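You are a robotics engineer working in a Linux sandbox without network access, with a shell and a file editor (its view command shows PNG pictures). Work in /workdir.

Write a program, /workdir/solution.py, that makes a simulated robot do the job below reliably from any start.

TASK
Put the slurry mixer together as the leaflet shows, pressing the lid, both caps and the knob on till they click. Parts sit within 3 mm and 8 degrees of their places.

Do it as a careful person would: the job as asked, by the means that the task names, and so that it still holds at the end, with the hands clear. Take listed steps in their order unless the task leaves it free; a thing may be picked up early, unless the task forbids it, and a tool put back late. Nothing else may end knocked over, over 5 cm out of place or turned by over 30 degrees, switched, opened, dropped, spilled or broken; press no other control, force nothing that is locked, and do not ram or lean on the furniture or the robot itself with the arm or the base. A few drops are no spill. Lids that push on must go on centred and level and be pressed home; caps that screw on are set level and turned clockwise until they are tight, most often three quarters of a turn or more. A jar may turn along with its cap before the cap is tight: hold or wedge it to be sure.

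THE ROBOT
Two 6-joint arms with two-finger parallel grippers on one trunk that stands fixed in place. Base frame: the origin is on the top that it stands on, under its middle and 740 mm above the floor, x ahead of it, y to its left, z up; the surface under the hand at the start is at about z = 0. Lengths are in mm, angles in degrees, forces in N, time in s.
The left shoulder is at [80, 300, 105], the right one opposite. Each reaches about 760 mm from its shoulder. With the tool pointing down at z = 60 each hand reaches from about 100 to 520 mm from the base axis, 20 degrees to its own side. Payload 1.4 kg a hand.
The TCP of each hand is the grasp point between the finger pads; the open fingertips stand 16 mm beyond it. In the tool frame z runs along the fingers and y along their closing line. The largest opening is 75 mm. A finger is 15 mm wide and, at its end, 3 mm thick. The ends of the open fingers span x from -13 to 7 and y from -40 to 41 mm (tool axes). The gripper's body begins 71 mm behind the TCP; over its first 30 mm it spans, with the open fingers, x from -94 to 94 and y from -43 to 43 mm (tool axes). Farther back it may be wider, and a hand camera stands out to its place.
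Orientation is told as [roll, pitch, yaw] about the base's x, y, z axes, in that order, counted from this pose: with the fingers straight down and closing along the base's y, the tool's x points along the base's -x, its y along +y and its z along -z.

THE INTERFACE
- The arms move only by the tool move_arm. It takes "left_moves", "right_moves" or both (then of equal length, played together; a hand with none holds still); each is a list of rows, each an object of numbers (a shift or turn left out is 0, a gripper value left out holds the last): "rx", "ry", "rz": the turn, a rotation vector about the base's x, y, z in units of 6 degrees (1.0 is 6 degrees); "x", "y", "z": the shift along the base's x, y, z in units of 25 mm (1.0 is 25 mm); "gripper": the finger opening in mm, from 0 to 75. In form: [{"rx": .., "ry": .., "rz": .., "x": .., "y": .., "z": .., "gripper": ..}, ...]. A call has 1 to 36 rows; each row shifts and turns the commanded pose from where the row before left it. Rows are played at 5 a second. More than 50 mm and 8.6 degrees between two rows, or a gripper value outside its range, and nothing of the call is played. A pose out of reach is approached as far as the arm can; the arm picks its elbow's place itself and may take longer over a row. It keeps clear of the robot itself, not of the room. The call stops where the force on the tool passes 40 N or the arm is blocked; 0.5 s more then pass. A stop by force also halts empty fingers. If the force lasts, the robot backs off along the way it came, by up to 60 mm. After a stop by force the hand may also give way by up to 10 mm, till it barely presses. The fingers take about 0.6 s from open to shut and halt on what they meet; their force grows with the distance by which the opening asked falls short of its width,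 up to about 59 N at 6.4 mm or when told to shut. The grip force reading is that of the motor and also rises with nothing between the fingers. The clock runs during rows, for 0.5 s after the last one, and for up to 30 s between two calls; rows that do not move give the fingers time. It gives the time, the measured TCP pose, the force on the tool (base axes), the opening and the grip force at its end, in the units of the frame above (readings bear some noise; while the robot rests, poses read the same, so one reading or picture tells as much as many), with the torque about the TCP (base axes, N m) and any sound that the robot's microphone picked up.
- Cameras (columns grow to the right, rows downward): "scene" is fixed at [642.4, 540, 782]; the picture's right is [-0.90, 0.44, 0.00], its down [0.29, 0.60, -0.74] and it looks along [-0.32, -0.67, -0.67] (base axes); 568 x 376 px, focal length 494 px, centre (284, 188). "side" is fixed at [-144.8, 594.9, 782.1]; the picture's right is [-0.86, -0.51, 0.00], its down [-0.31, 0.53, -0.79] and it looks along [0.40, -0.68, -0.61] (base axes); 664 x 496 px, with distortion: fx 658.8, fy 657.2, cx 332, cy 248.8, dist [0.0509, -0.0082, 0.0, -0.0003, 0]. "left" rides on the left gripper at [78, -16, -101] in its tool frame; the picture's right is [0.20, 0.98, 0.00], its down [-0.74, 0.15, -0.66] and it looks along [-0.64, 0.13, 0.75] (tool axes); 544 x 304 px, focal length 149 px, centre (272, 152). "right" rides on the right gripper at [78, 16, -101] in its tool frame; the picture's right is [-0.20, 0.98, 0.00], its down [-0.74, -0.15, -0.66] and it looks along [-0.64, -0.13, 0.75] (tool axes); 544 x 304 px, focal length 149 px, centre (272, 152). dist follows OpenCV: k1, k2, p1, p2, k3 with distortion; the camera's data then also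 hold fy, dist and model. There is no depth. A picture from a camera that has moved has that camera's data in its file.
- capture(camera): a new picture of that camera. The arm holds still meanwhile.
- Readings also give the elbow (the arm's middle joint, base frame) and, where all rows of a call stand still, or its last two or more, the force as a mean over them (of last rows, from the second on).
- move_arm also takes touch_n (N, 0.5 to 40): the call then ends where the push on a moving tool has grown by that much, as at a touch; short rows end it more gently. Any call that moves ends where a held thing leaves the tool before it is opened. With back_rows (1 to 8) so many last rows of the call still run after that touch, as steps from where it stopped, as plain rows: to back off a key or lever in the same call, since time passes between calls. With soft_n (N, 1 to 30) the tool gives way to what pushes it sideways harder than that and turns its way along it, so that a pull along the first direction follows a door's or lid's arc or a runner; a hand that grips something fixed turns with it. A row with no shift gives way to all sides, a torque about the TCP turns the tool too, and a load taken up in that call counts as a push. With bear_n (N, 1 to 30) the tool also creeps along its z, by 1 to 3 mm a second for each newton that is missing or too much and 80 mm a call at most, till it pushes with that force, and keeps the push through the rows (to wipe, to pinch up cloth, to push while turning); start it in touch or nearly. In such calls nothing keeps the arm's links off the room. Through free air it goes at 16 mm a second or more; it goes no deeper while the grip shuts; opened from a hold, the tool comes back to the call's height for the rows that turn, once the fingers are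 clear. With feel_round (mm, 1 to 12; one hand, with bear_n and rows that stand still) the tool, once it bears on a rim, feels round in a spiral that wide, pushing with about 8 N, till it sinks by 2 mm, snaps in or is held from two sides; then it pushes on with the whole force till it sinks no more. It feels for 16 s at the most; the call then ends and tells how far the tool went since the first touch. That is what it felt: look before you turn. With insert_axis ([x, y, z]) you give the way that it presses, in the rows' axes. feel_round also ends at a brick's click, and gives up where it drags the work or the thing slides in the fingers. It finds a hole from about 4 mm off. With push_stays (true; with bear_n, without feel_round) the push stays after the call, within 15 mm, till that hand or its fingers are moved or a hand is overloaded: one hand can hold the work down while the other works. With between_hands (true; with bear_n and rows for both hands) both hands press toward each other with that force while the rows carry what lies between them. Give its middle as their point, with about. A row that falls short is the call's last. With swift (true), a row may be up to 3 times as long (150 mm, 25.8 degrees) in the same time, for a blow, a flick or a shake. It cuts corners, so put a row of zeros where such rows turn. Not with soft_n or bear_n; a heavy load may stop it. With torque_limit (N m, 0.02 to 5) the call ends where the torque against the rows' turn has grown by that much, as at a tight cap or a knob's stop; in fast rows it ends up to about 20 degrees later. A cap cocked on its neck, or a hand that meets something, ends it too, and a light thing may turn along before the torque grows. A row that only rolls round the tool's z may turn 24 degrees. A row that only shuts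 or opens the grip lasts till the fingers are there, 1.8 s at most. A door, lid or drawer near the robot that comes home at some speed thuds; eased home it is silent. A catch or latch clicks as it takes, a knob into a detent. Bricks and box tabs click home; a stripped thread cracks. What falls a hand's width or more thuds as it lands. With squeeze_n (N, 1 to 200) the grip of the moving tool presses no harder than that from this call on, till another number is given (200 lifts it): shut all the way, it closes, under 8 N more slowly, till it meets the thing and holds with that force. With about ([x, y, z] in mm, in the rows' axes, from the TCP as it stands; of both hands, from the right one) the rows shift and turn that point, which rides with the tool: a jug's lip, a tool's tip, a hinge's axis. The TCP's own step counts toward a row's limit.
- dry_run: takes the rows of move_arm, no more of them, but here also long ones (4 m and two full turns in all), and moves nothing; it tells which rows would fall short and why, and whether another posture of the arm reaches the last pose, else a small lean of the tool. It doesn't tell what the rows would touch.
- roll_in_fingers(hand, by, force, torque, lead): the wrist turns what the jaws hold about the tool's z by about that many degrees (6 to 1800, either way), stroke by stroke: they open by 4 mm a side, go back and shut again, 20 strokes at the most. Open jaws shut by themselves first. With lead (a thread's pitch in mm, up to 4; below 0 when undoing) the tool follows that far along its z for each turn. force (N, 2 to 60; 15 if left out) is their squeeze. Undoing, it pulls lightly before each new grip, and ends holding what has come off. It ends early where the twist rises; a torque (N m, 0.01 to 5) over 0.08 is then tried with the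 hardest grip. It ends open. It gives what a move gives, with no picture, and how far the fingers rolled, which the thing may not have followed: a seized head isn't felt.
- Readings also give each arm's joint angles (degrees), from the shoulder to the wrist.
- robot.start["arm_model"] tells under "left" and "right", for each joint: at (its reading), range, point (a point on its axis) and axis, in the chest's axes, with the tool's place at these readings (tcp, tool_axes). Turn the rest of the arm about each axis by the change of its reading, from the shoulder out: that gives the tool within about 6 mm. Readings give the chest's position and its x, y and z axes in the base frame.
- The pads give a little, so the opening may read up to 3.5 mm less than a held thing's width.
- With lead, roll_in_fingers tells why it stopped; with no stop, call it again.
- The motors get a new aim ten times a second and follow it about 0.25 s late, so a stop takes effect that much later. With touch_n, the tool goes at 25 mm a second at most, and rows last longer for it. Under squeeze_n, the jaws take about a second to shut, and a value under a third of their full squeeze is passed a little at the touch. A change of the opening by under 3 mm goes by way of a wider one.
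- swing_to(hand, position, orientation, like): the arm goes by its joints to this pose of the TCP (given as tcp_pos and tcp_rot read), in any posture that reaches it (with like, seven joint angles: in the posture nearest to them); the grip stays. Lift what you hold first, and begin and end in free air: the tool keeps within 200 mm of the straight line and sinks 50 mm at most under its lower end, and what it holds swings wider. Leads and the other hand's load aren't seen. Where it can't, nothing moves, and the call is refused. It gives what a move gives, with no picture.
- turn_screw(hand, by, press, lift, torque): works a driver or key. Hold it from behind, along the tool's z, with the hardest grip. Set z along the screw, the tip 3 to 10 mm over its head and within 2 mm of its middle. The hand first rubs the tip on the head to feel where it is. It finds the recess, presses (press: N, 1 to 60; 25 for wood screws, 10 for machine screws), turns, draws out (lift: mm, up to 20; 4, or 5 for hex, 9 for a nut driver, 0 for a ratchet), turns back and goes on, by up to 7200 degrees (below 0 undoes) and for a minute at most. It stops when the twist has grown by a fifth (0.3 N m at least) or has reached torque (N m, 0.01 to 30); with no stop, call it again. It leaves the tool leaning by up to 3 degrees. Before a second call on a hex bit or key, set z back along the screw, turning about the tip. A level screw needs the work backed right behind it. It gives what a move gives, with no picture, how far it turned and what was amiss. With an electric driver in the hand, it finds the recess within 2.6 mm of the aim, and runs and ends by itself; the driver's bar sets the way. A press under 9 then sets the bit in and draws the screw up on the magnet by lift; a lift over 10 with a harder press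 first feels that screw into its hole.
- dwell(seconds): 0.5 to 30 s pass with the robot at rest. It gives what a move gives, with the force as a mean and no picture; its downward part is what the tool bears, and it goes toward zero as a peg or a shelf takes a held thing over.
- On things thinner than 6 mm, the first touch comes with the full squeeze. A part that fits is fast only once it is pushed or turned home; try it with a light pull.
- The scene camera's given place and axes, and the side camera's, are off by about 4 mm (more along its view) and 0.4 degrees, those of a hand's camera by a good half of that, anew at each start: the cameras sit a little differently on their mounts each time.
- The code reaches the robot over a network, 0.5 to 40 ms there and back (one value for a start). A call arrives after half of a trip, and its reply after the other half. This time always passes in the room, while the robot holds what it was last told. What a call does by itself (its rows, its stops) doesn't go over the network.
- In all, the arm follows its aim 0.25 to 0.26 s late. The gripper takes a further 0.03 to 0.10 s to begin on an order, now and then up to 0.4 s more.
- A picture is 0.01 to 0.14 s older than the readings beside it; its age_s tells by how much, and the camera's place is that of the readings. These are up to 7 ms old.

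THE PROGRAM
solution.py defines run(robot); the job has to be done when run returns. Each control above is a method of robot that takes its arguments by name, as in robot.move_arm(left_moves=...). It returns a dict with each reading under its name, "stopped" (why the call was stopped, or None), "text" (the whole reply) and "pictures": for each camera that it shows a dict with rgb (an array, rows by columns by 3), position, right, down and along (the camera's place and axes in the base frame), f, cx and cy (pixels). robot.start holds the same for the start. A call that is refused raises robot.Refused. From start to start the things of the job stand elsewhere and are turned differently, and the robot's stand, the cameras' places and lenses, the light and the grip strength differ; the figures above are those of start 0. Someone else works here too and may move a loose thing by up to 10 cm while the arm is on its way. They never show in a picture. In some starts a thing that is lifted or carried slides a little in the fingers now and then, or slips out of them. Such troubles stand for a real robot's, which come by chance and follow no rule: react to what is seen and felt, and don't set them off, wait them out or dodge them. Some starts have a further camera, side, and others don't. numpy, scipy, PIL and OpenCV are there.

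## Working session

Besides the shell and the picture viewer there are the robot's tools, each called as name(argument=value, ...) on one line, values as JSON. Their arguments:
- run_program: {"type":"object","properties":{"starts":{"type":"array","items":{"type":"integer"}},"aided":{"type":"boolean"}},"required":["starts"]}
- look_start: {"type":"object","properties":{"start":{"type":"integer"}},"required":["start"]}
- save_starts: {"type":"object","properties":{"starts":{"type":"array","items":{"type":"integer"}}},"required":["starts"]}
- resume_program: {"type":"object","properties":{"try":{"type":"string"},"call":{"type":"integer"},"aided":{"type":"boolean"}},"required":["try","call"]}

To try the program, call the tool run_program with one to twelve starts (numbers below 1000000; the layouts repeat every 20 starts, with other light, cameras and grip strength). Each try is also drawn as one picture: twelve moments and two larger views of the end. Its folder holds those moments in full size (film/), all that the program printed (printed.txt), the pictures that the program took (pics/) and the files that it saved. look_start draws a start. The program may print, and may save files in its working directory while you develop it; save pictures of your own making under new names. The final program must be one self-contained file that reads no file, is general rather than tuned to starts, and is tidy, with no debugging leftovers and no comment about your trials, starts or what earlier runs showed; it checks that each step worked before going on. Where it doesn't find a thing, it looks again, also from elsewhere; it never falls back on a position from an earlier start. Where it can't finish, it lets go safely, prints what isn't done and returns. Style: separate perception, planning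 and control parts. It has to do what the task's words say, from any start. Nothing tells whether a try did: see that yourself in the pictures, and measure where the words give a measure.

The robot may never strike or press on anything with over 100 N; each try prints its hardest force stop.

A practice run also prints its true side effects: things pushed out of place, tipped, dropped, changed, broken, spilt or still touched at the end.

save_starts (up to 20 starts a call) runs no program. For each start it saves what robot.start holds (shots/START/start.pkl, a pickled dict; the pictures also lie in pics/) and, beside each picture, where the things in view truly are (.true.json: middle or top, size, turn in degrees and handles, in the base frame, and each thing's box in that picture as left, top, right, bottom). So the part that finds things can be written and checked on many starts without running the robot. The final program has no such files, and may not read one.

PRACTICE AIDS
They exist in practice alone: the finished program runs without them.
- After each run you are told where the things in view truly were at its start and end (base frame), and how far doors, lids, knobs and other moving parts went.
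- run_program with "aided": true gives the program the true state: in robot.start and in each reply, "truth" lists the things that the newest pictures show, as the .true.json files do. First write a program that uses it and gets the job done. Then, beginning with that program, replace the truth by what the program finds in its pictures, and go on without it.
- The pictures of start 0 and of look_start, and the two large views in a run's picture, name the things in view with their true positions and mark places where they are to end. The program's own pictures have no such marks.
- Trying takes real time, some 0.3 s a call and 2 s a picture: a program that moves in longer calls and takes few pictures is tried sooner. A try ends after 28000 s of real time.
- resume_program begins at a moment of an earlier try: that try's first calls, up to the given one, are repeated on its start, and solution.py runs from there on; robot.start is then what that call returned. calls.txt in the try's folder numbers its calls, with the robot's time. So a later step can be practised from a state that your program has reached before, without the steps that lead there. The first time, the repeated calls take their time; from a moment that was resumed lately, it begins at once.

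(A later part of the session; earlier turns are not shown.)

run_program(starts=[160,161,162,163,164,167,169,174,175,178], aided=true)

```text
start 160: the program ran to its end; ended at 1156 s after 486 calls; force stops 0; side effects: none; picture: runs/035_start160/film.png
truly, at the start (base frame, mm): mixer jug middle [241.0, -196.0, 55.0], turned -107.0 degrees; square shaft middle [465.0, 19.0, 81.0], turned -84.0 degrees; wire beater middle [136.0, -25.0, 15.0], turned -157.0 degrees; beater spacer middle [467.0, 116.0, 6.0], turned 41.0 degrees; wire beater middle [367.0, 26.0, 15.0], turned -46.0 degrees; shaft bush middle [455.0, -137.0, 12.0], turned 134.0 degrees; mixer crank middle [376.0, -103.0, 12.0], turned 79.0 degrees; mixer lid middle [398.0, -235.0, 13.0], turned -73.0 degrees; shaft cap middle [497.0, -213.0, 8.0], turned -129.0 degrees; crank knob middle [235.0, -33.0, 14.0], turned -84.0 degrees; spout cap middle [491.0, -321.0, 8.0], turned 17.0 degrees; broccoli crown middle [386.0, 279.0, 29.0], turned -146.0 degrees; broccoli crown middle [386.0, 207.0, 29.0], turned -99.0 degrees; pineapple chunk middle [312.0, 279.0, 18.0], turned -177.0 degrees; pineapple chunk middle [313.0, 206.0, 18.0], turned -130.0 degrees; vegetable board middle [314.0, 207.0, 5.0], turned -90.0 degrees
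truly, at the end (base frame, mm): mixer jug middle [241.0, -196.0, 55.0], turned -107.0 degrees; square shaft middle [247.0, -177.0, 83.0], turned -18.0 degrees; wire beater middle [247.0, -176.0, 44.0], turned 162.0 degrees; beater spacer middle [247.0, -177.0, 65.0], turned -18.0 degrees; wire beater middle [246.0, -177.0, 86.0], turned -105.0 degrees; shaft bush middle [246.0, -177.0, 126.0], turned 162.0 degrees; mixer crank middle [240.0, -197.0, 150.0], turned -107.0 degrees; mixer lid middle [247.0, -177.0, 115.0], turned -106.0 degrees; shaft cap middle [246.0, -178.0, 158.0], turned -116.0 degrees; crank knob middle [233.0, -219.0, 159.0], turned -123.0 degrees; spout cap middle [214.0, -167.0, 123.0], turned 37.0 degrees; pineapple chunk middle [312.0, 279.0, 18.0], turned -177.0 degrees; broccoli crown middle [386.0, 279.0, 29.0], turned -146.0 degrees; mushroom cap middle [242.0, 279.0, 21.0], turned 121.0 degrees; pineapple chunk middle [313.0, 206.0, 18.0], turned -130.0 degrees; broccoli crown middle [386.0, 207.0, 29.0], turned -99.0 degrees
Setback with the beater: it is not where it was
The mixer is put together.

start 161: the program ran to its end; ended at 1009 s after 448 calls; force stops 0; side effects: none; picture: runs/035_start161/film.png
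truly, at the start (base frame, mm): mixer jug middle [356.0, -135.0, 55.0], turned -90.0 degrees; square shaft middle [468.0, -10.0, 81.0], turned -95.0 degrees; wire beater middle [184.0, -87.0, 15.0], turned -106.0 degrees; beater spacer middle [306.0, -251.0, 6.0], turned 53.0 degrees; wire beater middle [288.0, 13.0, 15.0], turned -94.0 degrees; shaft bush middle [482.0, -225.0, 12.0], turned -23.0 degrees; mixer crank middle [409.0, -288.0, 12.0], turned -150.0 degrees; mixer lid middle [206.0, -257.0, 13.0], turned -116.0 degrees; shaft cap middle [120.0, 48.0, 8.0], turned -12.0 degrees; crank knob middle [377.0, -15.0, 14.0], turned 129.0 degrees; spout cap middle [438.0, -97.0, 8.0], turned -129.0 degrees; broccoli crown middle [386.0, 279.0, 29.0], turned -146.0 degrees; broccoli crown middle [386.0, 207.0, 29.0], turned -99.0 degrees; pineapple chunk middle [312.0, 279.0, 18.0], turned -177.0 degrees; pineapple chunk middle [313.0, 206.0, 18.0], turned -130.0 degrees; vegetable board middle [314.0, 207.0, 5.0], turned -90.0 degrees
truly, at the end (base frame, mm): mixer jug middle [356.0, -135.0, 55.0], turned -90.0 degrees; square shaft middle [355.0, -115.0, 83.0], turned -90.0 degrees; wire beater middle [355.0, -115.0, 44.0], turned -90.0 degrees; beater spacer middle [355.0, -116.0, 65.0], turned 90.0 degrees; wire beater middle [355.0, -115.0, 86.0], turned -89.0 degrees; shaft bush middle [356.0, -115.0, 126.0], turned 1.0 degrees; mixer crank middle [354.0, -136.0, 150.0], turned -90.0 degrees; mixer lid middle [356.0, -115.0, 115.0], turned -90.0 degrees; shaft cap middle [355.0, -116.0, 158.0], turned -56.0 degrees; crank knob middle [354.0, -159.0, 159.0], turned 160.0 degrees; spout cap middle [322.0, -115.0, 123.0], turned -114.0 degrees; pineapple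 chunk middle [312.0, 279.0, 18.0], turned -177.0 degrees; broccoli crown middle [386.0, 279.0, 29.0], turned -146.0 degrees; mushroom cap middle [242.0, 279.0, 21.0], turned 121.0 degrees; pineapple chunk middle [313.0, 206.0, 18.0], turned -130.0 degrees; broccoli crown middle [386.0, 207.0, 29.0], turned -99.0 degrees
The mixer is put together.

start 162: the program ran to its end; ended at 1297 s after 559 calls; force stops 0; side effects: none; picture: runs/035_start162/film.png
truly, at the start (base frame, mm): mixer jug middle [439.0, -149.0, 55.0], turned 114.0 degrees; square shaft middle [471.0, -11.0, 81.0], turned -67.0 degrees; wire beater middle [191.0, -73.0, 15.0], turned -79.0 degrees; beater spacer middle [125.0, -242.0, 6.0], turned 92.0 degrees; wire beater middle [364.0, 13.0, 15.0], turned -58.0 degrees; shaft bush middle [311.0, -111.0, 12.0], turned -148.0 degrees; mixer crank middle [311.0, -290.0, 12.0], turned -89.0 degrees; mixer lid middle [435.0, -316.0, 13.0], turned 112.0 degrees; shaft cap middle [248.0, -147.0, 8.0], turned -37.0 degrees; crank knob middle [168.0, -225.0, 14.0], turned 119.0 degrees; spout cap middle [266.0, 42.0, 8.0], turned -59.0 degrees; broccoli crown middle [386.0, 279.0, 29.0], turned -146.0 degrees; broccoli crown middle [386.0, 207.0, 29.0], turned -99.0 degrees; pineapple chunk middle [312.0, 279.0, 18.0], turned -177.0 degrees; pineapple chunk middle [313.0, 206.0, 18.0], turned -130.0 degrees; vegetable board middle [314.0, 207.0, 5.0], turned -90.0 degrees
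truly, at the end (base frame, mm): mixer jug middle [440.0, -149.0, 55.0], turned 114.0 degrees; square shaft middle [447.0, -167.0, 83.0], turned -67.0 degrees; wire beater middle [448.0, -167.0, 44.0], turned -66.0 degrees; beater spacer middle [447.0, -167.0, 65.0], turned 20.0 degrees; wire beater middle [447.0, -166.0, 86.0], turned -65.0 degrees; shaft bush middle [448.0, -166.0, 126.0], turned -157.0 degrees; mixer crank middle [438.0, -147.0, 150.0], turned 114.0 degrees; mixer lid middle [448.0, -167.0, 115.0], turned 115.0 degrees; shaft cap middle [447.0, -166.0, 158.0], turned -52.0 degrees; crank knob middle [429.0, -127.0, 159.0], turned 146.0 degrees; spout cap middle [479.0, -153.0, 123.0], turned -101.0 degrees; pineapple chunk middle [312.0, 279.0, 18.0], turned -177.0 degrees; broccoli crown middle [386.0, 279.0, 29.0], turned -146.0 degrees; mushroom cap middle [242.0, 279.0, 21.0], turned 121.0 degrees; pineapple chunk middle [313.0, 206.0, 18.0], turned -130.0 degrees; broccoli crown middle [386.0, 207.0, 29.0], turned -99.0 degrees
Setback with the shaft: the jug is not where it was
Setback with the lid: stopped in row 10 (right hand): the held thing left the tool; the commanded pose is now the measured one
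The mixer is put together.

start 163: the program ran to its end; ended at 952 s after 422 calls; force stops 0; side effects: none; picture: runs/035_start163/film.png
truly, at the start (base frame, mm): mixer jug middle [360.0, -135.0, 55.0], turned -90.0 degrees; square shaft middle [479.0, -51.0, 81.0], turned -89.0 degrees; wire beater middle [205.0, -5.0, 15.0], turned -66.0 degrees; beater spacer middle [196.0, -137.0, 6.0], turned 168.0 degrees; wire beater middle [378.0, 33.0, 15.0], turned -77.0 degrees; shaft bush middle [167.0, -236.0, 12.0], turned -55.0 degrees; mixer crank middle [261.0, -121.0, 12.0], turned -163.0 degrees; mixer lid middle [348.0, -284.0, 13.0], turned -7.0 degrees; shaft cap middle [484.0, -202.0, 8.0], turned 123.0 degrees; crank knob middle [85.0, -134.0, 14.0], turned -43.0 degrees; spout cap middle [219.0, -222.0, 8.0], turned -74.0 degrees; broccoli crown middle [386.0, 279.0, 29.0], turned -146.0 degrees; broccoli crown middle [386.0, 207.0, 29.0], turned -99.0 degrees; pineapple chunk middle [312.0, 279.0, 18.0], turned -177.0 degrees; pineapple chunk middle [313.0, 206.0, 18.0], turned -130.0 degrees; vegetable board middle [314.0, 207.0, 5.0], turned -90.0 degrees
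truly, at the end (base frame, mm): mixer jug middle [360.0, -135.0, 55.0], turned -90.0 degrees; square shaft middle [361.0, -115.0, 83.0], turned -90.0 degrees; wire beater middle [360.0, -114.0, 44.0], turned -88.0 degrees; beater spacer middle [360.0, -114.0, 65.0], turned 179.0 degrees; wire beater middle [361.0, -114.0, 86.0], turned -90.0 degrees; shaft bush middle [361.0, -115.0, 126.0], turned 0.0 degrees; mixer crank middle [362.0, -134.0, 150.0], turned -90.0 degrees; mixer lid middle [360.0, -115.0, 115.0], turned -90.0 degrees; shaft cap middle [361.0, -114.0, 158.0], turned 132.0 degrees; crank knob middle [362.0, -156.0, 160.0], turned -67.0 degrees; spout cap middle [326.0, -115.0, 123.0], turned -37.0 degrees; pineapple chunk middle [312.0, 279.0, 18.0], turned -177.0 degrees; broccoli crown middle [386.0, 279.0, 29.0], turned -146.0 degrees; mushroom cap middle [242.0, 279.0, 21.0], turned 121.0 degrees; pineapple chunk middle [313.0, 206.0, 18.0], turned -130.0 degrees; broccoli crown middle [386.0, 207.0, 29.0], turned -99.0 degrees
The mixer is put together.

start 164: the program ran to its end; ended at 1096 s after 457 calls; force stops 0; side effects: none; picture: runs/035_start164/film.png
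truly, at the start (base frame, mm): mixer jug middle [445.0, -138.0, 55.0], turned -100.0 degrees; square shaft middle [416.0, 8.0, 81.0], turned -79.0 degrees; wire beater middle [126.0, -144.0, 15.0], turned 165.0 degrees; beater spacer middle [256.0, -145.0, 6.0], turned 0.0 degrees; wire beater middle [326.0, 39.0, 15.0], turned -6.0 degrees; shaft bush middle [270.0, -45.0, 12.0], turned -85.0 degrees; mixer crank middle [233.0, -262.0, 12.0], turned 109.0 degrees; mixer lid middle [346.0, -287.0, 13.0], turned -99.0 degrees; shaft cap middle [135.0, -240.0, 8.0], turned 41.0 degrees; crank knob middle [330.0, -123.0, 14.0], turned 34.0 degrees; spout cap middle [491.0, -326.0, 8.0], turned 77.0 degrees; broccoli crown middle [386.0, 279.0, 29.0], turned -146.0 degrees; broccoli crown middle [386.0, 207.0, 29.0], turned -99.0 degrees; pineapple chunk middle [312.0, 279.0, 18.0], turned -177.0 degrees; pineapple chunk middle [313.0, 206.0, 18.0], turned -130.0 degrees; vegetable board middle [314.0, 207.0, 5.0], turned -90.0 degrees
truly, at the end (base frame, mm): mixer jug middle [445.0, -138.0, 55.0], turned -100.0 degrees; square shaft middle [449.0, -118.0, 83.0], turned -100.0 degrees; wire beater middle [449.0, -117.0, 43.0], turned 81.0 degrees; beater spacer middle [449.0, -118.0, 65.0], turned -9.0 degrees; wire beater middle [449.0, -118.0, 85.0], turned -10.0 degrees; shaft bush middle [449.0, -118.0, 126.0], turned -100.0 degrees; mixer crank middle [445.0, -138.0, 150.0], turned -101.0 degrees; mixer lid middle [449.0, -118.0, 115.0], turned -101.0 degrees; shaft cap middle [448.0, -118.0, 158.0], turned -28.0 degrees; crank knob middle [441.0, -160.0, 160.0], turned 32.0 degrees; spout cap middle [416.0, -111.0, 123.0], turned 104.0 degrees; pineapple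 chunk middle [312.0, 279.0, 18.0], turned -177.0 degrees; broccoli crown middle [386.0, 279.0, 29.0], turned -146.0 degrees; mushroom cap middle [242.0, 279.0, 21.0], turned 121.0 degrees; pineapple chunk middle [313.0, 206.0, 18.0], turned -130.0 degrees; broccoli crown middle [386.0, 207.0, 29.0], turned -99.0 degrees
Setback with the beater: it is not where it was
The mixer is put together.

start 167: the program ran to its end; ended at 1181 s after 474 calls; force stops 0; side effects: none; picture: runs/035_start167/film.png
truly, at the start (base frame, mm): mixer jug middle [348.0, -127.0, 55.0], turned -160.0 degrees; square shaft middle [461.0, -2.0, 81.0], turned -67.0 degrees; wire beater middle [187.0, 29.0, 15.0], turned 172.0 degrees; beater spacer middle [205.0, -310.0, 6.0], turned 176.0 degrees; wire beater middle [324.0, 19.0, 15.0], turned 61.0 degrees; shaft bush middle [154.0, -318.0, 12.0], turned 97.0 degrees; mixer crank middle [146.0, -69.0, 12.0], turned 56.0 degrees; mixer lid middle [326.0, -287.0, 13.0], turned -132.0 degrees; shaft cap middle [214.0, -94.0, 8.0], turned -87.0 degrees; crank knob middle [181.0, -144.0, 14.0], turned -143.0 degrees; spout cap middle [80.0, -181.0, 8.0], turned 8.0 degrees; broccoli crown middle [386.0, 279.0, 29.0], turned -146.0 degrees; broccoli crown middle [386.0, 207.0, 29.0], turned -99.0 degrees; pineapple chunk middle [312.0, 279.0, 18.0], turned -177.0 degrees; pineapple chunk middle [313.0, 206.0, 18.0], turned -130.0 degrees; vegetable board middle [314.0, 207.0, 5.0], turned -90.0 degrees
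truly, at the end (base frame, mm): mixer jug middle [348.0, -127.0, 55.0], turned -160.0 degrees; square shaft middle [366.0, -120.0, 83.0], turned -70.0 degrees; wire beater middle [366.0, -120.0, 85.0], turned 111.0 degrees; beater spacer middle [367.0, -119.0, 65.0], turned -70.0 degrees; wire beater middle [367.0, -119.0, 43.0], turned 110.0 degrees; shaft bush middle [366.0, -120.0, 126.0], turned -159.0 degrees; mixer crank middle [347.0, -126.0, 150.0], turned -160.0 degrees; mixer lid middle [366.0, -120.0, 115.0], turned -159.0 degrees; shaft cap middle [366.0, -119.0, 158.0], turned -110.0 degrees; crank knob middle [326.0, -134.0, 160.0], turned -148.0 degrees; spout cap middle [354.0, -88.0, 123.0], turned 94.0 degrees; pineapple chunk middle [312.0, 279.0, 18.0], turned -177.0 degrees; broccoli crown middle [386.0, 279.0, 29.0], turned -146.0 degrees; mushroom cap middle [242.0, 279.0, 21.0], turned 121.0 degrees; pineapple chunk middle [313.0, 206.0, 18.0], turned -130.0 degrees; broccoli crown middle [386.0, 207.0, 29.0], turned -99.0 degrees
The mixer is put together.

start 169: the program ran to its end; ended at 1227 s after 500 calls; force stops 0; side effects: none; picture: runs/035_start169/film.png
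truly, at the start (base frame, mm): mixer jug middle [334.0, -122.0, 55.0], turned -92.0 degrees; square shaft middle [466.0, 0.0, 81.0], turned -90.0 degrees; wire beater middle [242.0, 41.0, 15.0], turned -101.0 degrees; beater spacer middle [258.0, -162.0, 6.0], turned -22.0 degrees; wire beater middle [368.0, 31.0, 15.0], turned -66.0 degrees; shaft bush middle [194.0, -311.0, 12.0], turned -42.0 degrees; mixer crank middle [436.0, -140.0, 12.0], turned 55.0 degrees; mixer lid middle [387.0, -300.0, 13.0], turned 43.0 degrees; shaft cap middle [141.0, -47.0, 8.0], turned 113.0 degrees; crank knob middle [176.0, -97.0, 14.0], turned 123.0 degrees; spout cap middle [125.0, -213.0, 8.0], turned 95.0 degrees; broccoli crown middle [386.0, 279.0, 29.0], turned -146.0 degrees; broccoli crown middle [386.0, 207.0, 29.0], turned -99.0 degrees; pineapple chunk middle [312.0, 279.0, 18.0], turned -177.0 degrees; pineapple chunk middle [313.0, 206.0, 18.0], turned -130.0 degrees; vegetable board middle [314.0, 207.0, 5.0], turned -90.0 degrees
truly, at the end (base frame, mm): mixer jug middle [334.0, -122.0, 55.0], turned -91.0 degrees; square shaft middle [335.0, -102.0, 83.0], turned -90.0 degrees; wire beater middle [335.0, -103.0, 43.0], turned -91.0 degrees; beater spacer middle [335.0, -102.0, 65.0], turned -3.0 degrees; wire beater middle [335.0, -102.0, 85.0], turned -3.0 degrees; shaft bush middle [335.0, -102.0, 126.0], turned -91.0 degrees; mixer crank middle [336.0, -122.0, 150.0], turned -90.0 degrees; mixer lid middle [335.0, -102.0, 115.0], turned -92.0 degrees; shaft cap middle [335.0, -102.0, 158.0], turned 83.0 degrees; crank knob middle [336.0, -144.0, 160.0], turned 99.0 degrees; spout cap middle [301.0, -101.0, 123.0], turned -108.0 degrees; pineapple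 chunk middle [312.0, 279.0, 18.0], turned -177.0 degrees; broccoli crown middle [386.0, 279.0, 29.0], turned -146.0 degrees; mushroom cap middle [242.0, 279.0, 21.0], turned 121.0 degrees; pineapple chunk middle [313.0, 206.0, 18.0], turned -130.0 degrees; broccoli crown middle [386.0, 207.0, 29.0], turned -99.0 degrees
The mixer is put together.

start 174: the program ran to its end; ended at 1161 s after 483 calls; force stops 0; side effects: none; picture: runs/035_start174/film.png
truly, at the start (base frame, mm): mixer jug middle [349.0, -117.0, 55.0], turned -83.0 degrees; square shaft middle [472.0, -33.0, 81.0], turned -89.0 degrees; wire beater middle [214.0, 29.0, 15.0], turned -112.0 degrees; beater spacer middle [432.0, -104.0, 6.0], turned 60.0 degrees; wire beater middle [369.0, 32.0, 15.0], turned 117.0 degrees; shaft bush middle [221.0, -308.0, 12.0], turned 128.0 degrees; mixer crank middle [248.0, -98.0, 12.0], turned -115.0 degrees; mixer lid middle [434.0, -269.0, 13.0], turned 82.0 degrees; shaft cap middle [181.0, -63.0, 8.0], turned 81.0 degrees; crank knob middle [443.0, -155.0, 14.0], turned 21.0 degrees; spout cap middle [146.0, -119.0, 8.0], turned -89.0 degrees; broccoli crown middle [386.0, 279.0, 29.0], turned -146.0 degrees; broccoli crown middle [386.0, 207.0, 29.0], turned -99.0 degrees; pineapple chunk middle [312.0, 279.0, 18.0], turned -177.0 degrees; pineapple chunk middle [313.0, 206.0, 18.0], turned -130.0 degrees; vegetable board middle [314.0, 207.0, 5.0], turned -90.0 degrees
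truly, at the end (base frame, mm): mixer jug middle [349.0, -116.0, 55.0], turned -83.0 degrees; square shaft middle [347.0, -96.0, 83.0], turned -83.0 degrees; wire beater middle [346.0, -96.0, 43.0], turned -172.0 degrees; beater spacer middle [347.0, -97.0, 65.0], turned 97.0 degrees; wire beater middle [346.0, -97.0, 85.0], turned -171.0 degrees; shaft bush middle [346.0, -97.0, 126.0], turned -172.0 degrees; mixer crank middle [348.0, -116.0, 150.0], turned -83.0 degrees; mixer lid middle [347.0, -97.0, 115.0], turned -83.0 degrees; shaft cap middle [347.0, -97.0, 158.0], turned 49.0 degrees; crank knob middle [351.0, -139.0, 160.0], turned 8.0 degrees; spout cap middle [313.0, -101.0, 123.0], turned -104.0 degrees; pineapple chunk middle [312.0, 279.0, 18.0], turned -177.0 degrees; broccoli crown middle [386.0, 279.0, 29.0], turned -146.0 degrees; mushroom cap middle [242.0, 279.0, 21.0], turned 121.0 degrees; pineapple chunk middle [313.0, 206.0, 18.0], turned -130.0 degrees; broccoli crown middle [386.0, 207.0, 29.0], turned -99.0 degrees
The mixer is put together.

start 175: the program ran to its end; ended at 1344 s after 537 calls; force stops 0; side effects: none; picture: runs/035_start175/film.png
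truly, at the start (base frame, mm): mixer jug middle [387.0, -121.0, 55.0], turned -90.0 degrees; square shaft middle [462.0, -8.0, 81.0], turned -95.0 degrees; wire beater middle [129.0, -57.0, 15.0], turned 72.0 degrees; beater spacer middle [217.0, -228.0, 6.0], turned -89.0 degrees; wire beater middle [271.0, 38.0, 15.0], turned -106.0 degrees; shaft bush middle [176.0, -169.0, 12.0], turned -19.0 degrees; mixer crank middle [241.0, -91.0, 12.0], turned 93.0 degrees; mixer lid middle [406.0, -291.0, 13.0], turned 10.0 degrees; shaft cap middle [479.0, -116.0, 8.0], turned -129.0 degrees; crank knob middle [257.0, -234.0, 14.0], turned 31.0 degrees; spout cap middle [310.0, -314.0, 8.0], turned -117.0 degrees; broccoli crown middle [386.0, 279.0, 29.0], turned -146.0 degrees; broccoli crown middle [386.0, 207.0, 29.0], turned -99.0 degrees; pineapple chunk middle [312.0, 279.0, 18.0], turned -177.0 degrees; pineapple chunk middle [313.0, 206.0, 18.0], turned -130.0 degrees; vegetable board middle [314.0, 207.0, 5.0], turned -90.0 degrees
truly, at the end (base frame, mm): mixer jug middle [387.0, -121.0, 55.0], turned -90.0 degrees; square shaft middle [386.0, -101.0, 83.0], turned -91.0 degrees; wire beater middle [386.0, -101.0, 43.0], turned -3.0 degrees; beater spacer middle [387.0, -101.0, 65.0], turned -91.0 degrees; wire beater middle [386.0, -101.0, 85.0], turned 178.0 degrees; shaft bush middle [387.0, -101.0, 126.0], turned 1.0 degrees; mixer crank middle [386.0, -121.0, 150.0], turned -91.0 degrees; mixer lid middle [387.0, -101.0, 115.0], turned -91.0 degrees; shaft cap middle [386.0, -101.0, 158.0], turned 150.0 degrees; crank knob middle [386.0, -144.0, 160.0], turned 55.0 degrees; spout cap middle [353.0, -101.0, 123.0], turned -80.0 degrees; pineapple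 chunk middle [312.0, 279.0, 18.0], turned -177.0 degrees; broccoli crown middle [386.0, 279.0, 29.0], turned -146.0 degrees; mushroom cap middle [242.0, 279.0, 21.0], turned 121.0 degrees; pineapple chunk middle [313.0, 206.0, 18.0], turned -130.0 degrees; broccoli crown middle [386.0, 207.0, 29.0], turned -99.0 degrees
Setback with the beater: it is not where it was
Setback with the lid: stopped in row 15 (right hand): the held thing left the tool; the commanded pose is now the measured one
The mixer is put together.

start 178: the program ran to its end; ended at 1075 s after 451 calls; force stops 0; side effects: none; picture: runs/035_start178/film.png
truly, at the start (base frame, mm): mixer jug middle [335.0, -118.0, 55.0], turned -2.0 degrees; square shaft middle [464.0, 21.0, 81.0], turned -90.0 degrees; wire beater middle [146.0, 17.0, 15.0], turned 82.0 degrees; beater spacer middle [370.0, 1.0, 6.0], turned -133.0 degrees; wire beater middle [251.0, 33.0, 15.0], turned -79.0 degrees; shaft bush middle [486.0, -45.0, 12.0], turned 65.0 degrees; mixer crank middle [186.0, -65.0, 12.0], turned 147.0 degrees; mixer lid middle [401.0, -340.0, 13.0], turned -20.0 degrees; shaft cap middle [303.0, -332.0, 8.0], turned 122.0 degrees; crank knob middle [274.0, -272.0, 14.0], turned 88.0 degrees; spout cap middle [222.0, -208.0, 8.0], turned 84.0 degrees; broccoli crown middle [386.0, 279.0, 29.0], turned -146.0 degrees; broccoli crown middle [386.0, 207.0, 29.0], turned -99.0 degrees; pineapple chunk middle [312.0, 279.0, 18.0], turned -177.0 degrees; pineapple chunk middle [313.0, 206.0, 18.0], turned -130.0 degrees; vegetable board middle [314.0, 207.0, 5.0], turned -90.0 degrees
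truly, at the end (base frame, mm): mixer jug middle [335.0, -118.0, 55.0], turned -2.0 degrees; square shaft middle [315.0, -117.0, 83.0], turned -92.0 degrees; wire beater middle [315.0, -117.0, 85.0], turned -6.0 degrees; beater spacer middle [315.0, -118.0, 65.0], turned -97.0 degrees; wire beater middle [315.0, -118.0, 43.0], turned -95.0 degrees; shaft bush middle [315.0, -117.0, 126.0], turned 87.0 degrees; mixer crank middle [335.0, -118.0, 150.0], turned -2.0 degrees; mixer lid middle [315.0, -117.0, 115.0], turned -4.0 degrees; shaft cap middle [315.0, -117.0, 158.0], turned 168.0 degrees; crank knob middle [358.0, -119.0, 160.0], turned 110.0 degrees; spout cap middle [313.0, -151.0, 123.0], turned 127.0 degrees; pineapple chunk middle [312.0, 279.0, 18.0], turned -177.0 degrees; broccoli crown middle [386.0, 279.0, 29.0], turned -146.0 degrees; mushroom cap middle [242.0, 279.0, 21.0], turned 121.0 degrees; pineapple chunk middle [313.0, 206.0, 18.0], turned -130.0 degrees; broccoli crown middle [386.0, 207.0, 29.0], turned -99.0 degrees
The mixer is put together.
```

```bash
cd /workdir; for r in runs/035_*; do echo $r; grep "amiss" $r/notes.txt | cut -c1-150; done; cp -r m bak/m9; python3 - <<'E'
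import glob,cv2,numpy as np
im=[]
for r in sorted(glob.glob('/workdir/runs/035_*')):
    im.append(cv2.imread(sorted(glob.glob(r+'/pics/*_left.png'))[-1]))
cv2.imwrite('/workdir/v/a.png',np.vstack([np.hstack(im[i:i+2]) for i in range(0,10,2)]))
E
```

```text
runs/035_start160
395 amiss -5.99 est c5.9 s6 b5 8 | true c5 s5 b5 8 sp5 bu1
463 amiss -6.89 est c6.8 s8 b6 9 | true c6 s7 b6 10 sp6 bu2
467  held amiss (1,) -7.72 est c6.7 s7 b6 9 | true c7 s7 b6 10 sp6 bu2
470  held amiss (1,) -2.59 est c-1.2 s1 b1 4 | true c-1 s2 b1 5 sp1 bu1
473  held amiss (1,) -0.14 est c-4.3 s-2 b-2 2 | true c-4 s-1 b-1 2 sp-1 bu-1
475  held amiss () 3.57 est c-4.2 s-2 b-2 2 | true c-4 s-1 b-1 2 sp-2 bu-1
478  held amiss () 0.70 est c-0.9 s-0 b-1 2 | true c0 s-1 b-1 2 sp-1 bu-1
482 amiss 0.94 est c-1.2 s-0 b-1 2 | true c0 s-1 b-1 2 sp-1 bu-1
runs/035_start161
358 amiss -2.30 est c2.3 s2 b3 2 | true c2 s2 b2 2 sp1 bu2
427 amiss -3.80 est c3.7 s4 b4 4 | true c4 s4 b4 4 sp3 bu4
432  held amiss (1,) -4.98 est c4.5 s5 b5 5 | true c5 s5 b5 5 sp4 bu4
435  held amiss (1,) -0.20 est c-0.7 s-0 b0 0 | true c0 s0 b0 0 sp-1 bu2
437  held amiss () 0.78 est c-0.9 s-0 b0 0 | true c0 s0 b0 0 sp-1 bu2
440  held amiss () -0.21 est c0.1 s1 b1 1 | true c0 s1 b1 1 sp0 bu1
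444 amiss 0.14 est c-0.3 s0 b1 1 | true c0 s0 b0 1 sp0 bu1
runs/035_start162
466 amiss 1.95 est c-1.8 s-2 b-2 -4 | true c-1 s-1 b-1 0 sp-5 bu-1
544 amiss 2.43 est c-2.6 s-2 b-2 -1 | true c-2 s-2 b-2 0 sp-6 bu-2
548  held amiss () 1.61 est c-1.7 s-1 b-2 -0 | true c-1 s-2 b-2 0 sp-6 bu-2
551  held amiss () 0.19 est c-0.3 s-0 b-1 1 | true c0 s-1 b0 1 sp-4 bu-1
555 amiss 0.35 est c-0.3 s-0 b-1 0 | true c0 s-1 b0 1 sp-4 bu-1
runs/035_start163
336 amiss -2.39 est c2.3 s2 b4 2 | true c2 s2 b4 2 sp1 bu0
407 amiss -2.14 est c2.1 s2 b3 2 | true c2 s2 b3 2 sp1 bu0
411  held amiss () -2.72 est c2.7 s3 b4 2 | true c2 s2 b4 3 sp2 bu0
414  held amiss () -0.52 est c0.5 s0 b1 -0 | true c0 s0 b1 0 sp-1 bu0
418 amiss -0.87 est c0.9 s1 b1 0 | true c0 s0 b2 0 sp-1 bu0
runs/035_start164
383 amiss 0.13 est c-0.2 s0 b1 -0 | true c-1 s0 b0 0 sp1 bu0
453 amiss 0.11 est c-0.3 s0 b1 0 | true c-1 s0 b1 0 sp1 bu0
runs/035_start167
385 amiss -2.75 est c2.7 s4 b3 3 | true c3 s3 b3 3 sp2 bu2
459 amiss -2.26 est c2.2 s3 b2 3 | true c2 s3 b2 3 sp2 bu2
463  held amiss () -1.91 est c1.9 s2 b2 3 | true c2 s2 b2 2 sp2 bu2
466  held amiss () 0.38 est c-0.5 s-0 b-0 1 | true c0 s0 b0 1 sp0 bu1
470 amiss -0.36 est c0.4 s0 b-1 1 | true c0 s0 b0 1 sp0 bu1
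runs/035_start169
410 amiss -0.72 est c0.5 s2 b2 1 | true c0 s0 b1 0 sp-1 bu0
496 amiss -1.14 est c1.5 s1 b0 -2 | true c1 s1 b0 -2 sp-2 bu0
runs/035_start174
391 amiss -1.88 est c1.6 s2 b3 4 | true c2 s2 b2 4 sp1 bu1
463 amiss -3.12 est c2.8 s4 b4 6 | true c3 s3 b4 6 sp3 bu2
467  held amiss (1,) -5.06 est c3.2 s4 b4 6 | true c4 s4 b4 6 sp3 bu2
470  held amiss (1,) -0.17 est c-1.4 s-1 b-1 1 | true c-1 s-1 b-1 1 sp-1 bu1
472  held amiss () 1.30 est c-1.5 s-1 b-1 1 | true c-1 s-1 b-1 1 sp-1 bu1
475  held amiss () -0.02 est c-0.2 s1 b1 2 | true c0 s0 b1 2 sp0 bu1
479 amiss 0.41 est c-0.7 s1 b1 2 | true c0 s0 b1 2 sp0 bu1
runs/035_start175
450 amiss -2.79 est c2.9 s3 b2 2 | true c2 s2 b1 1 sp3 bu2
522 amiss -3.05 est c3.3 s3 b1 2 | true c3 s3 b1 2 sp2 bu3
526  held amiss () -3.55 est c4.0 s3 b1 2 | true c3 s3 b0 2 sp2 bu3
529  held amiss () -0.68 est c1.2 s-1 b-3 -2 | true c-1 s-1 b-3 -2 sp-1 bu1
533 amiss 0.24 est c0.1 s-1 b-3 -2 | true c-1 s-1 b-3 -2 sp-1 bu1
runs/035_start178
349 amiss 0.53 est c-0.9 s0 b2 1 | true c-1 s-1 b2 1 sp0 bu-1
430 amiss 2.85 est c-2.3 s-4 b-5 -7 | true c-2 s-3 b-5 -7 sp-8 bu-2
435  held amiss (1,) 8.43 est c-4.5 s-7 b-8 -9 | true c-5 s-5 b-8 -9 sp-11 bu-2
438  held amiss (1,) -0.11 est c3.3 s2 b1 -1 | true c3 s3 b0 -1 sp-2 bu0
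440  held amiss () -2.91 est c3.4 s2 b1 -1 | true c3 s3 b0 -1 sp-2 bu0
443  held amiss () -0.18 est c0.7 s-1 b-2 -4 | true c0 s0 b-3 -4 sp-5 bu-1
447 amiss -0.09 est c0.7 s-1 b-3 -4 | true c0 s0 b-3 -4 sp-5 bu-1
```

View /workdir/v/a.png

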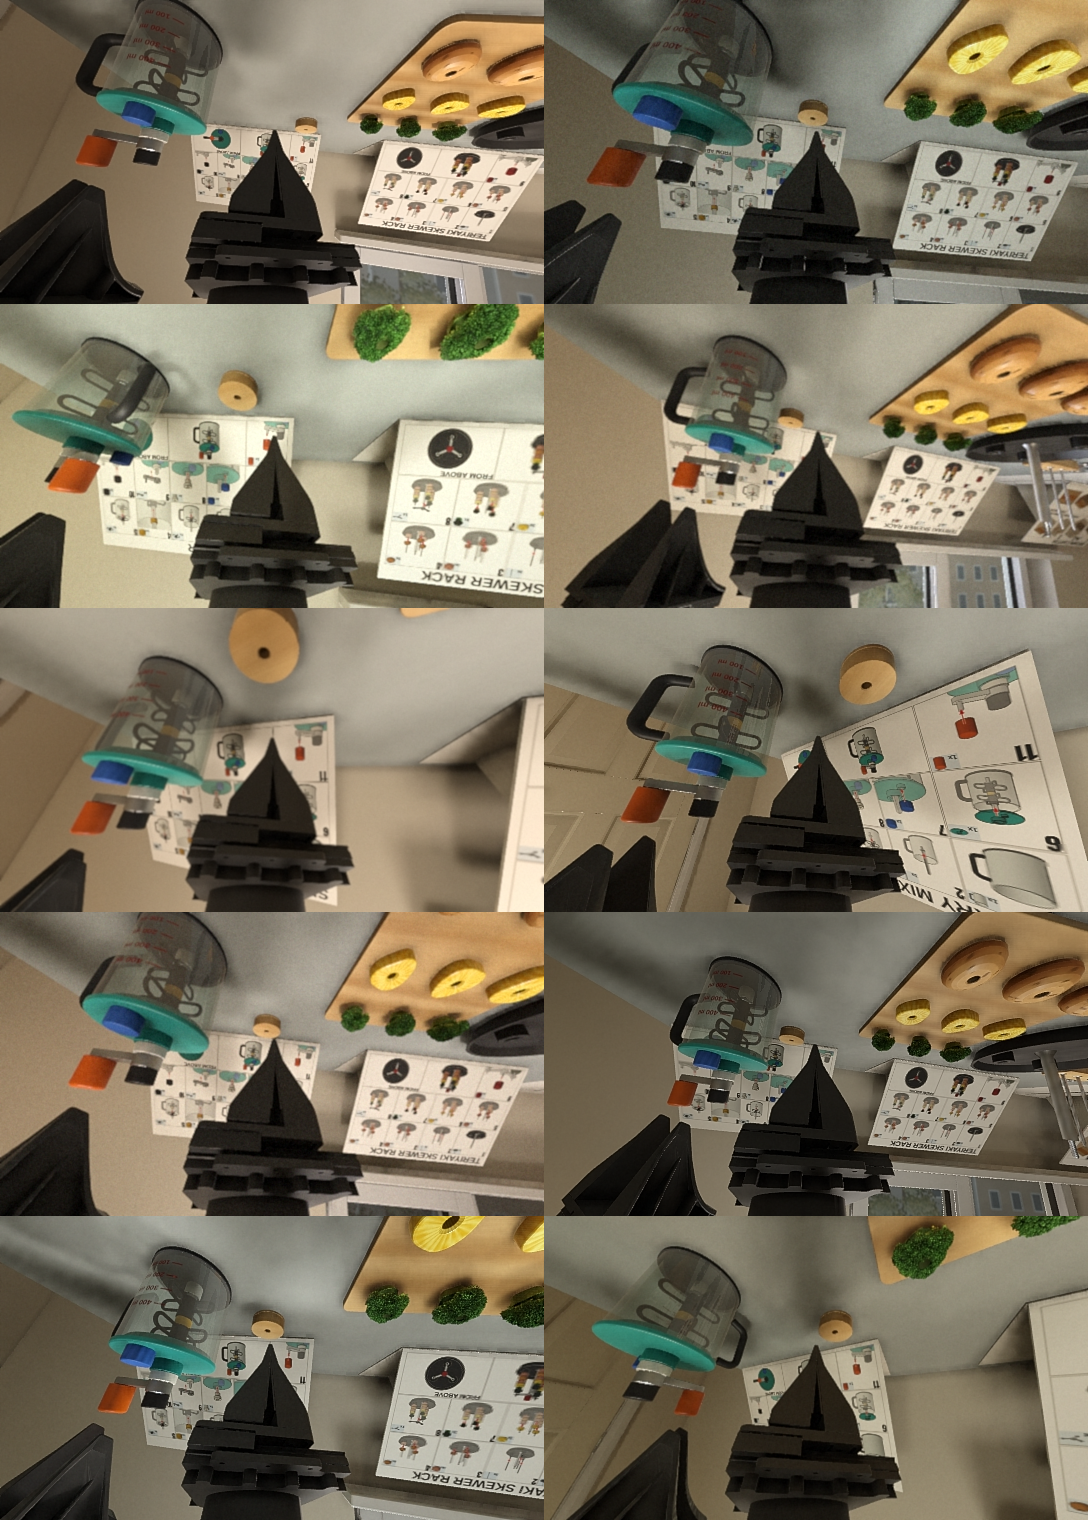

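```bash
cd /workdir && ls runs | wc -l; cat runs/0{2,3}*/printed.txt | grep -i "setback\|stopped" | sed 's/row [0-9]*/row N/; s/; the commanded.*//' | sort | uniq -c | sort -rn | head -50; grep -l "left the tool" runs/*/printed.txt | while read f; do echo $(dirname $f) $(grep "left the tool" $f | cut -c18-55 | tr '\n' '|'); done
```

```text
153
     24 Setback with the shaft: the jug is not where it was
     24 Setback with the bush: there is no way to grasp it
     18 Setback with the spacer: TEST DROP
     16 Setback with the spout cap: TEST DROP
     15 Setback with the spacer: there is no way to grasp it
     14 Setback with the shaft: there is no way to carry it
     14 Setback with the beater: there is no way to grasp it
     13 Setback with the shaft cap: there is no way to grasp it
     13 Setback with the bush: TEST DROP
     11 Setback with the knob: there is no way back to it
     10 Setback with the shaft cap: TEST DROP
      9 Setback with the knob: TEST DROP
      8 Setback with the spout cap: the way is out of the arm's reach
      7 Setback with the lid: stopped in row N (right hand): the held thing left the tool
      7 Setback with the bush: it is not where it was
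      7 Setback with the beater: it is not where it was
      6 Setback with the spout cap: the right arm fell short
      6 Setback with the shaft: TEST PUT BACK
      5 Setback with the spout cap: it does not go on
      5 Setback with the spacer: the fingers did not close on it
      4 Stopped: the knob could not be put in its place. Not put on: knob
      4 Setback with the shaft: there is no way to grasp it
      4 Setback with the lid: it is not where it was
      3 Stopped: the bush could not be put in its place. Not put on: bush, crank, shaft cap, knob
      3 Setback with the spacer: it is not where it was
      3 Setback with the knob: the way is out of the arm's reach
      3 Setback with the knob: 76.9 is not a number from 0 to 75
      3 Setback with the crank: stopped in row N (right hand): the held thing left the tool
      2 Stopped: the spout cap could not be put in its place. Not put on: spout cap, bush, crank, shaft cap, knob
      2 Stopped: the spacer could not be put in its place. Not put on: spacer, beater, lid, spout cap, bush, crank, shaft cap, knob
      2 Setback with the spacer: it is not in the fingers
      2 Setback with the shaft: the right arm finds no free way back
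      2 Setback with the shaft: it has to be grasped another way
      2 Setback with the knob: it is not where it was
      2 Setback with the bush: it does not go on
      1 Stopped: the shaft could not be put in its place. Not put on: shaft, beater, spacer, beater, lid, spout cap, bush, crank, shaft cap, knob
      1 Stopped: the shaft cap could not be put in its place. Not put on: shaft cap, knob
      1 Stopped: the beater could not be put in its place. Not put on: beater, spacer, beater, lid, spout cap, bush, crank, shaft cap, knob
      1 Stopped: not found: spacer. Not put on: spacer, beater, lid, spout cap, bush, crank, shaft cap, knob
      1 Setback with the spout cap: something is in the hand's way
      1 Setback with the spout cap: it is not where it was
      1 Setback with the spacer: it has to be grasped another way
      1 Setback with the spacer: it does not go on
      1 Setback with the shaft: the right arm fell short
      1 Setback with the shaft: stopped in row N (right hand): the held thing left the tool
      1 Setback with the shaft: it does not go into its stand
      1 Setback with the shaft cap: the fingers did not close on it
      1 Setback with the shaft cap: it is not where it was
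      1 Setback with the lid: stopped in row N (right hand): the arm was blocked
      1 Setback with the bush: the way is out of the arm's reach
runs/018_start5 beater: stopped in row 13 (right hand)|
runs/019_start7 lid: stopped in row 10 (right hand): t|
runs/024_start108 lid: stopped in row 9 (right hand): th|crank: stopped in row 9 (right hand): |
runs/025_start9 lid: stopped in row 9 (right hand): th|
runs/026_start9 crank: stopped in row 10 (right hand):|
runs/027_start7 crank: stopped in row 12 (right hand):|
runs/032_start147 shaft: stopped in row 14 (right hand):|
runs/032_start149 lid: stopped in row 11 (right hand): t|
runs/033_start5215 lid: stopped in row 12 (right hand): t|
runs/033_start5217 lid: stopped in row 9 (right hand): th|
runs/035_start162 lid: stopped in row 10 (right hand): t|
runs/035_start175 lid: stopped in row 15 (right hand): t|
```

```bash
cd /workdir && cat m/e_find.py; cat x_inj.py x_inj2.py; df -h /workdir | tail -1
```

```text
# ======================================================================
# Perception: finding things on the table
# ======================================================================

def patches(view, kind):
    """Pixel and rough place of each patch of colour that could be this part."""
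    _, _, boxes, middles = cv2.connectedComponentsWithStats(view.painted(kind.paint).astype(np.uint8))
    places, depths = view.on_level(middles, kind.core[0, 2])
    width = 2 * kind.shape.tubes[0][3]
    for (x, y, w, h, area), uv, place, depth in list(zip(boxes, middles, places, depths))[1:]:
        whole = view.open[y:y + h, x:x + w].min() > 0
        size = np.sqrt(area * depth / norm(place - view.frame()[:3, 3])) * depth / view.focal / width
        inside = np.all((place[:2] > WORK_AREA[0]) & (place[:2] < WORK_AREA[1]))
        if whole and inside and 0.55 < size < 1.1 + kind.height / 80:
            yield uv, place


def calibrate_roughly(views):
    """Take the largest errors out of the arm models, with the brightly coloured parts as marks."""
    marks, candidates = [], {}
    for kind in (LID, KNOB, SPOUT_CAP, SPACER):
        found = [(view, uv, place) for view in views for uv, place in patches(view, kind)]
        if len(found) >= 3:
            places = np.array([place for *_, place in found])
            closeness = np.exp(-(cdist(places, places) / 30) ** 2)
            crowd = [sum(other is view and norm(p - place) < 100 for other, _, p in found)
                     for view, _, place in found]
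            middle = places[np.argmax(closeness @ (1 / np.array(crowd) ** 2))]
            marks.append(Thing(kind).put(pose(middle), [30, 30, 1, 0, 0, 0]))
            candidates[marks[-1]] = found
    free = [mark.shift for mark in marks] + [e for arm in {v.arm: 0 for v in views} for e in arm.errors]
    for tolerance in (20, 10, 5, 3, 2):
        sightings = []
        for mark, view in itertools.product(marks, views):
            pixels = [uv for seen_in, uv, _ in candidates[mark] if seen_in is view]
            if pixels:
                uv = min(pixels, key=lambda p: norm(p - view.project(mark.position)))
                weight = 0.3 if mark.kind is LID else 1.0
                sightings.append(Sighting(view, mark, np.zeros((2, 3)), uv, np.eye(2), weight))
        solve(sightings, free, tolerance)


class Sweep:
    """Many pictures laid onto planes. Edges that truly lie in a plane add up there."""

    CELL = 1.5
    RIM = 110       # cells of padding, enough for the longest part

    def __init__(self, views, area=WORK_AREA):
        self.views, self.corner = views, area[0]
        xs, ys = (np.arange(low, high, self.CELL) for low, high in area.T)
        self.grid = np.stack(np.meshgrid(xs, ys, 0.0), -1)[:, :, 0].astype(np.float32)
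        self.layers = {}

    def laid_on(self, plane):
        total, count = 0.0, 0.03
        for view in self.views:
            seen = cv2.transform(self.grid, (inverse(view.frame()) @ plane)[:3])
            uv = view.pixels(seen).astype(np.float32)
            weight = sample(view.open, uv) * (view.focal / seen[..., 2].clip(150)) ** 2
            total = total + grain_of(*slopes(sample(view.rgb, uv)), 4.0) * weight[..., None]
            count = count + weight[..., None]
        return (total / count).astype(np.float32)

    def layer(self, z):
        if z not in self.layers:
            rim = (self.RIM, self.RIM)
            self.layers[z] = np.pad(self.laid_on(pose(z * UP)), (rim, rim, (0, 0)))
        return self.layers[z]

    def match(self, shape, frame):
        """For every cell, how well the level edges of a shape match when it is moved there."""
        eye = apply(inverse(frame), 1e4 * UP)
        points, along, keep = shape.edges_from(eye)
        points, along = apply(frame, points), along @ frame[:3, :3].T
        keep = np.flatnonzero(keep & (abs(along[:, 2]) < 0.5))
        rows, columns = self.grid.shape[:2]
        total = np.zeros((rows, columns), np.float32)
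        for point, direction in zip(points[keep], -doubled(unit(along[keep, :2]))):
            x, y = np.round(point[:2] / self.CELL).astype(int) + self.RIM
            layer = self.layer(1 + 2.25 * round((point[2] - 1) / 2.25))
            total += cv2.transform(layer[y:y + rows, x:x + columns], direction[None])
        return total / len(keep)

    def guesses(self, kind, lie):
        """Where a part that lies this way may be, the likeliest place first."""
        period = kind.period if abs(lie[2, 2]) > 0.99 else 360
        yaws = np.arange(0, max(period, 1), 6.0)
        scores = np.array([self.match(kind.shape, upright((0, 0, 0), yaw) @ lie) for yaw in yaws])
        best = scores.max(0)
        peaks = np.argwhere(best >= cv2.dilate(best, np.ones((7, 7))))
        for row, column in peaks[np.argsort(-best[tuple(peaks.T)])]:
            origin = upright(self.grid[row, column], yaws[scores[:, row, column].argmax()])
            yield Thing(kind).put(origin, on_table(1.5, 5), lie=lie)

    def find(self, kind, others, lie=np.eye(4)):
        """The likeness of the best match for a part where none of the others is, and that match."""
        guesses = (g for g in self.guesses(kind, lie) if not any(overlap(g, other) for other in others))
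        guesses = sorted(itertools.islice(guesses, 30), key=lambda g: -likeness(best_views(self.views, g, 4), g))
        results = [(fit(best_views(self.views, g, 6), g, others, 100), g) for g in guesses[:3]]
        return max(results, key=lambda result: result[0], default=(0.0, None))

    def find_fallen(self, part, others):
        """The same for a part that may have tumbled, and rolled some way from where it was."""
        def rate(rival):
            score = fit(best_views(self.views, rival, 10), rival, others, 200)
            on_its_side = rival.lie[0, 2]       # it then hides some of its outline in its own shadow
            return score + 0.08 * on_its_side - min(norm(rival.position - part.position) / 2500, 0.12)

        kind, rivals = part.kind, []
        lies = [np.eye(4)] + [kind.shape.grounded(tipped(kind, lean)) for lean in TUMBLES[kind]]
        for found in [part] + [self.find(kind, others, lie)[1] for lie in lies]:
            if found and all(norm(found.origin[:3, 3] - rival.origin[:3, 3]) > 4 for rival in rivals):
                rivals += [Thing(kind).put(found.origin @ turned(yaw), on_table(3, 20), lie=lie)
                           for lie, yaw in itertools.product(lies, range(0, 360, 60))]
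        score, best = max(zip(map(rate, rivals), rivals), key=lambda result: result[0])
        if not kind.period:
            top, bottom = (unevenness(self.views, best, z, others) for z in (kind.height - 1, 0.8))
            _note('ends', top, bottom)
            best.lie = best.lie @ tipped(kind, 180 * (top > bottom))
        return score, best


def tipped(kind, lean):
    """A part's pose when it is tipped about its middle."""
    return twist((0, 0, kind.height / 2, 0, lean, 0)) @ pose(-kind.height / 2 * UP)


def unevenness(views, thing, z, others):
    """How much the brightness varies over an end of a part: little on a plain end, much on one with a hole."""
    face = apply(thing.frame(), np.concatenate([ring(radius, z) for radius in (2, 5, 7.3)]))
    total, count = 0.1 * 300, 300.0        # an end that is not seen counts as halfway between
    for view in views:
        if view.shows(face, [thing, *others]).all():
            uv = view.project(face)
            shades, weight = sample(view.hsv, uv)[:, 2], min(cv2.contourArea(uv[-8:].astype(np.float32)), 60) ** 2
            total, count = total + weight * shades.std() / (shades.mean() + 0.15), count + weight
    return total / count


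def leaflet_foot(views, nearest, y):
    """How far ahead the leaning leaflet stands at this y, if that shows, or else the nearest it can be."""
    sweep = Sweep(views, np.array([(20, y - 110), (170, y + 110)]))
    xs = nearest + np.arange(0, 44, 2)
    scores = [np.mean(sweep.laid_on(pose((x, 0, 0), LEAFLET_LEAN)) ** 2) for x in xs]
    _note('leaflet', nearest, (1000 * np.array(scores)).astype(int))
    return xs[np.argmax(scores)] if max(scores) > 1.5 * min(scores) else nearest


def enough(kind):
    """The least likeness that counts as a find: less for see-through things, more for a plain wooden disc."""
    return {JUG: 0.3, BEATER: 0.32, STAND: 0.5}.get(kind, 0.36)


def overlap(thing, other):
    core = apply(inverse(other.frame()) @ thing.frame(), thing.kind.core)
    return other.shape.distance(core).min() < 0


def best_views(views, thing, count):
    core = apply(thing.frame(), thing.kind.core)
    return sorted(views, key=lambda v: -sample(v.open, v.project(core)) @ v.detail(core))[:count]


_fetch=Job.fetch;_dropped=set()
def _f(self,part,moves,attempt):
    m=_fetch(self,part,moves,attempt)
    if part.kind in TUMBLES and part not in _dropped:
        _dropped.add(part);arm=self.scene.right
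        try:
            self.hand.slide(raised(arm.frame(),-12))
            if part.kind is not BUSH:
                tilt=-np.degrees(np.arcsin(arm.frame()[2,0]))
                for d in ((-50,50) if tilt<10 else (50,-50)):
                    g=arm.frame()@twist((0,0,0,0,-d,0))
                    if ease(Space(self.scene,arm),g,(0,))>0:
                        self.travel(self.hand,arm.joints_for(g));break
        except Setback: pass
        self.hand.grip(part.kind.waist.width+8)
        raise Setback('TEST DROP')
    return m
Job.fetch=_f
_fit=Job.fit;_once=set()
def _f(self,part,step):
    if part.kind is SHAFT and part not in _once:
        _once.add(part)
        self.clear_away()
        _note('PUT BACK', _truth('square shaft'))
        raise Setback('TEST PUT BACK')
    return _fit(self,part,step)
Job.fit=_f
_press=Job.press
def _p(self,part,point,strokes,clicks):
    if part.kind is KNOB and part not in _once:
        _once.add(part);q=self.scene.right.q
        for f in (14,17,20):
            if not self.hand.pops: self.hand.jab(q,point,-f*UP);_note('press TEST',f)
    return _press(self,part,point,strokes,clicks)
Job.press=_p
/dev/vda        252G   20G   62G  24% /
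```

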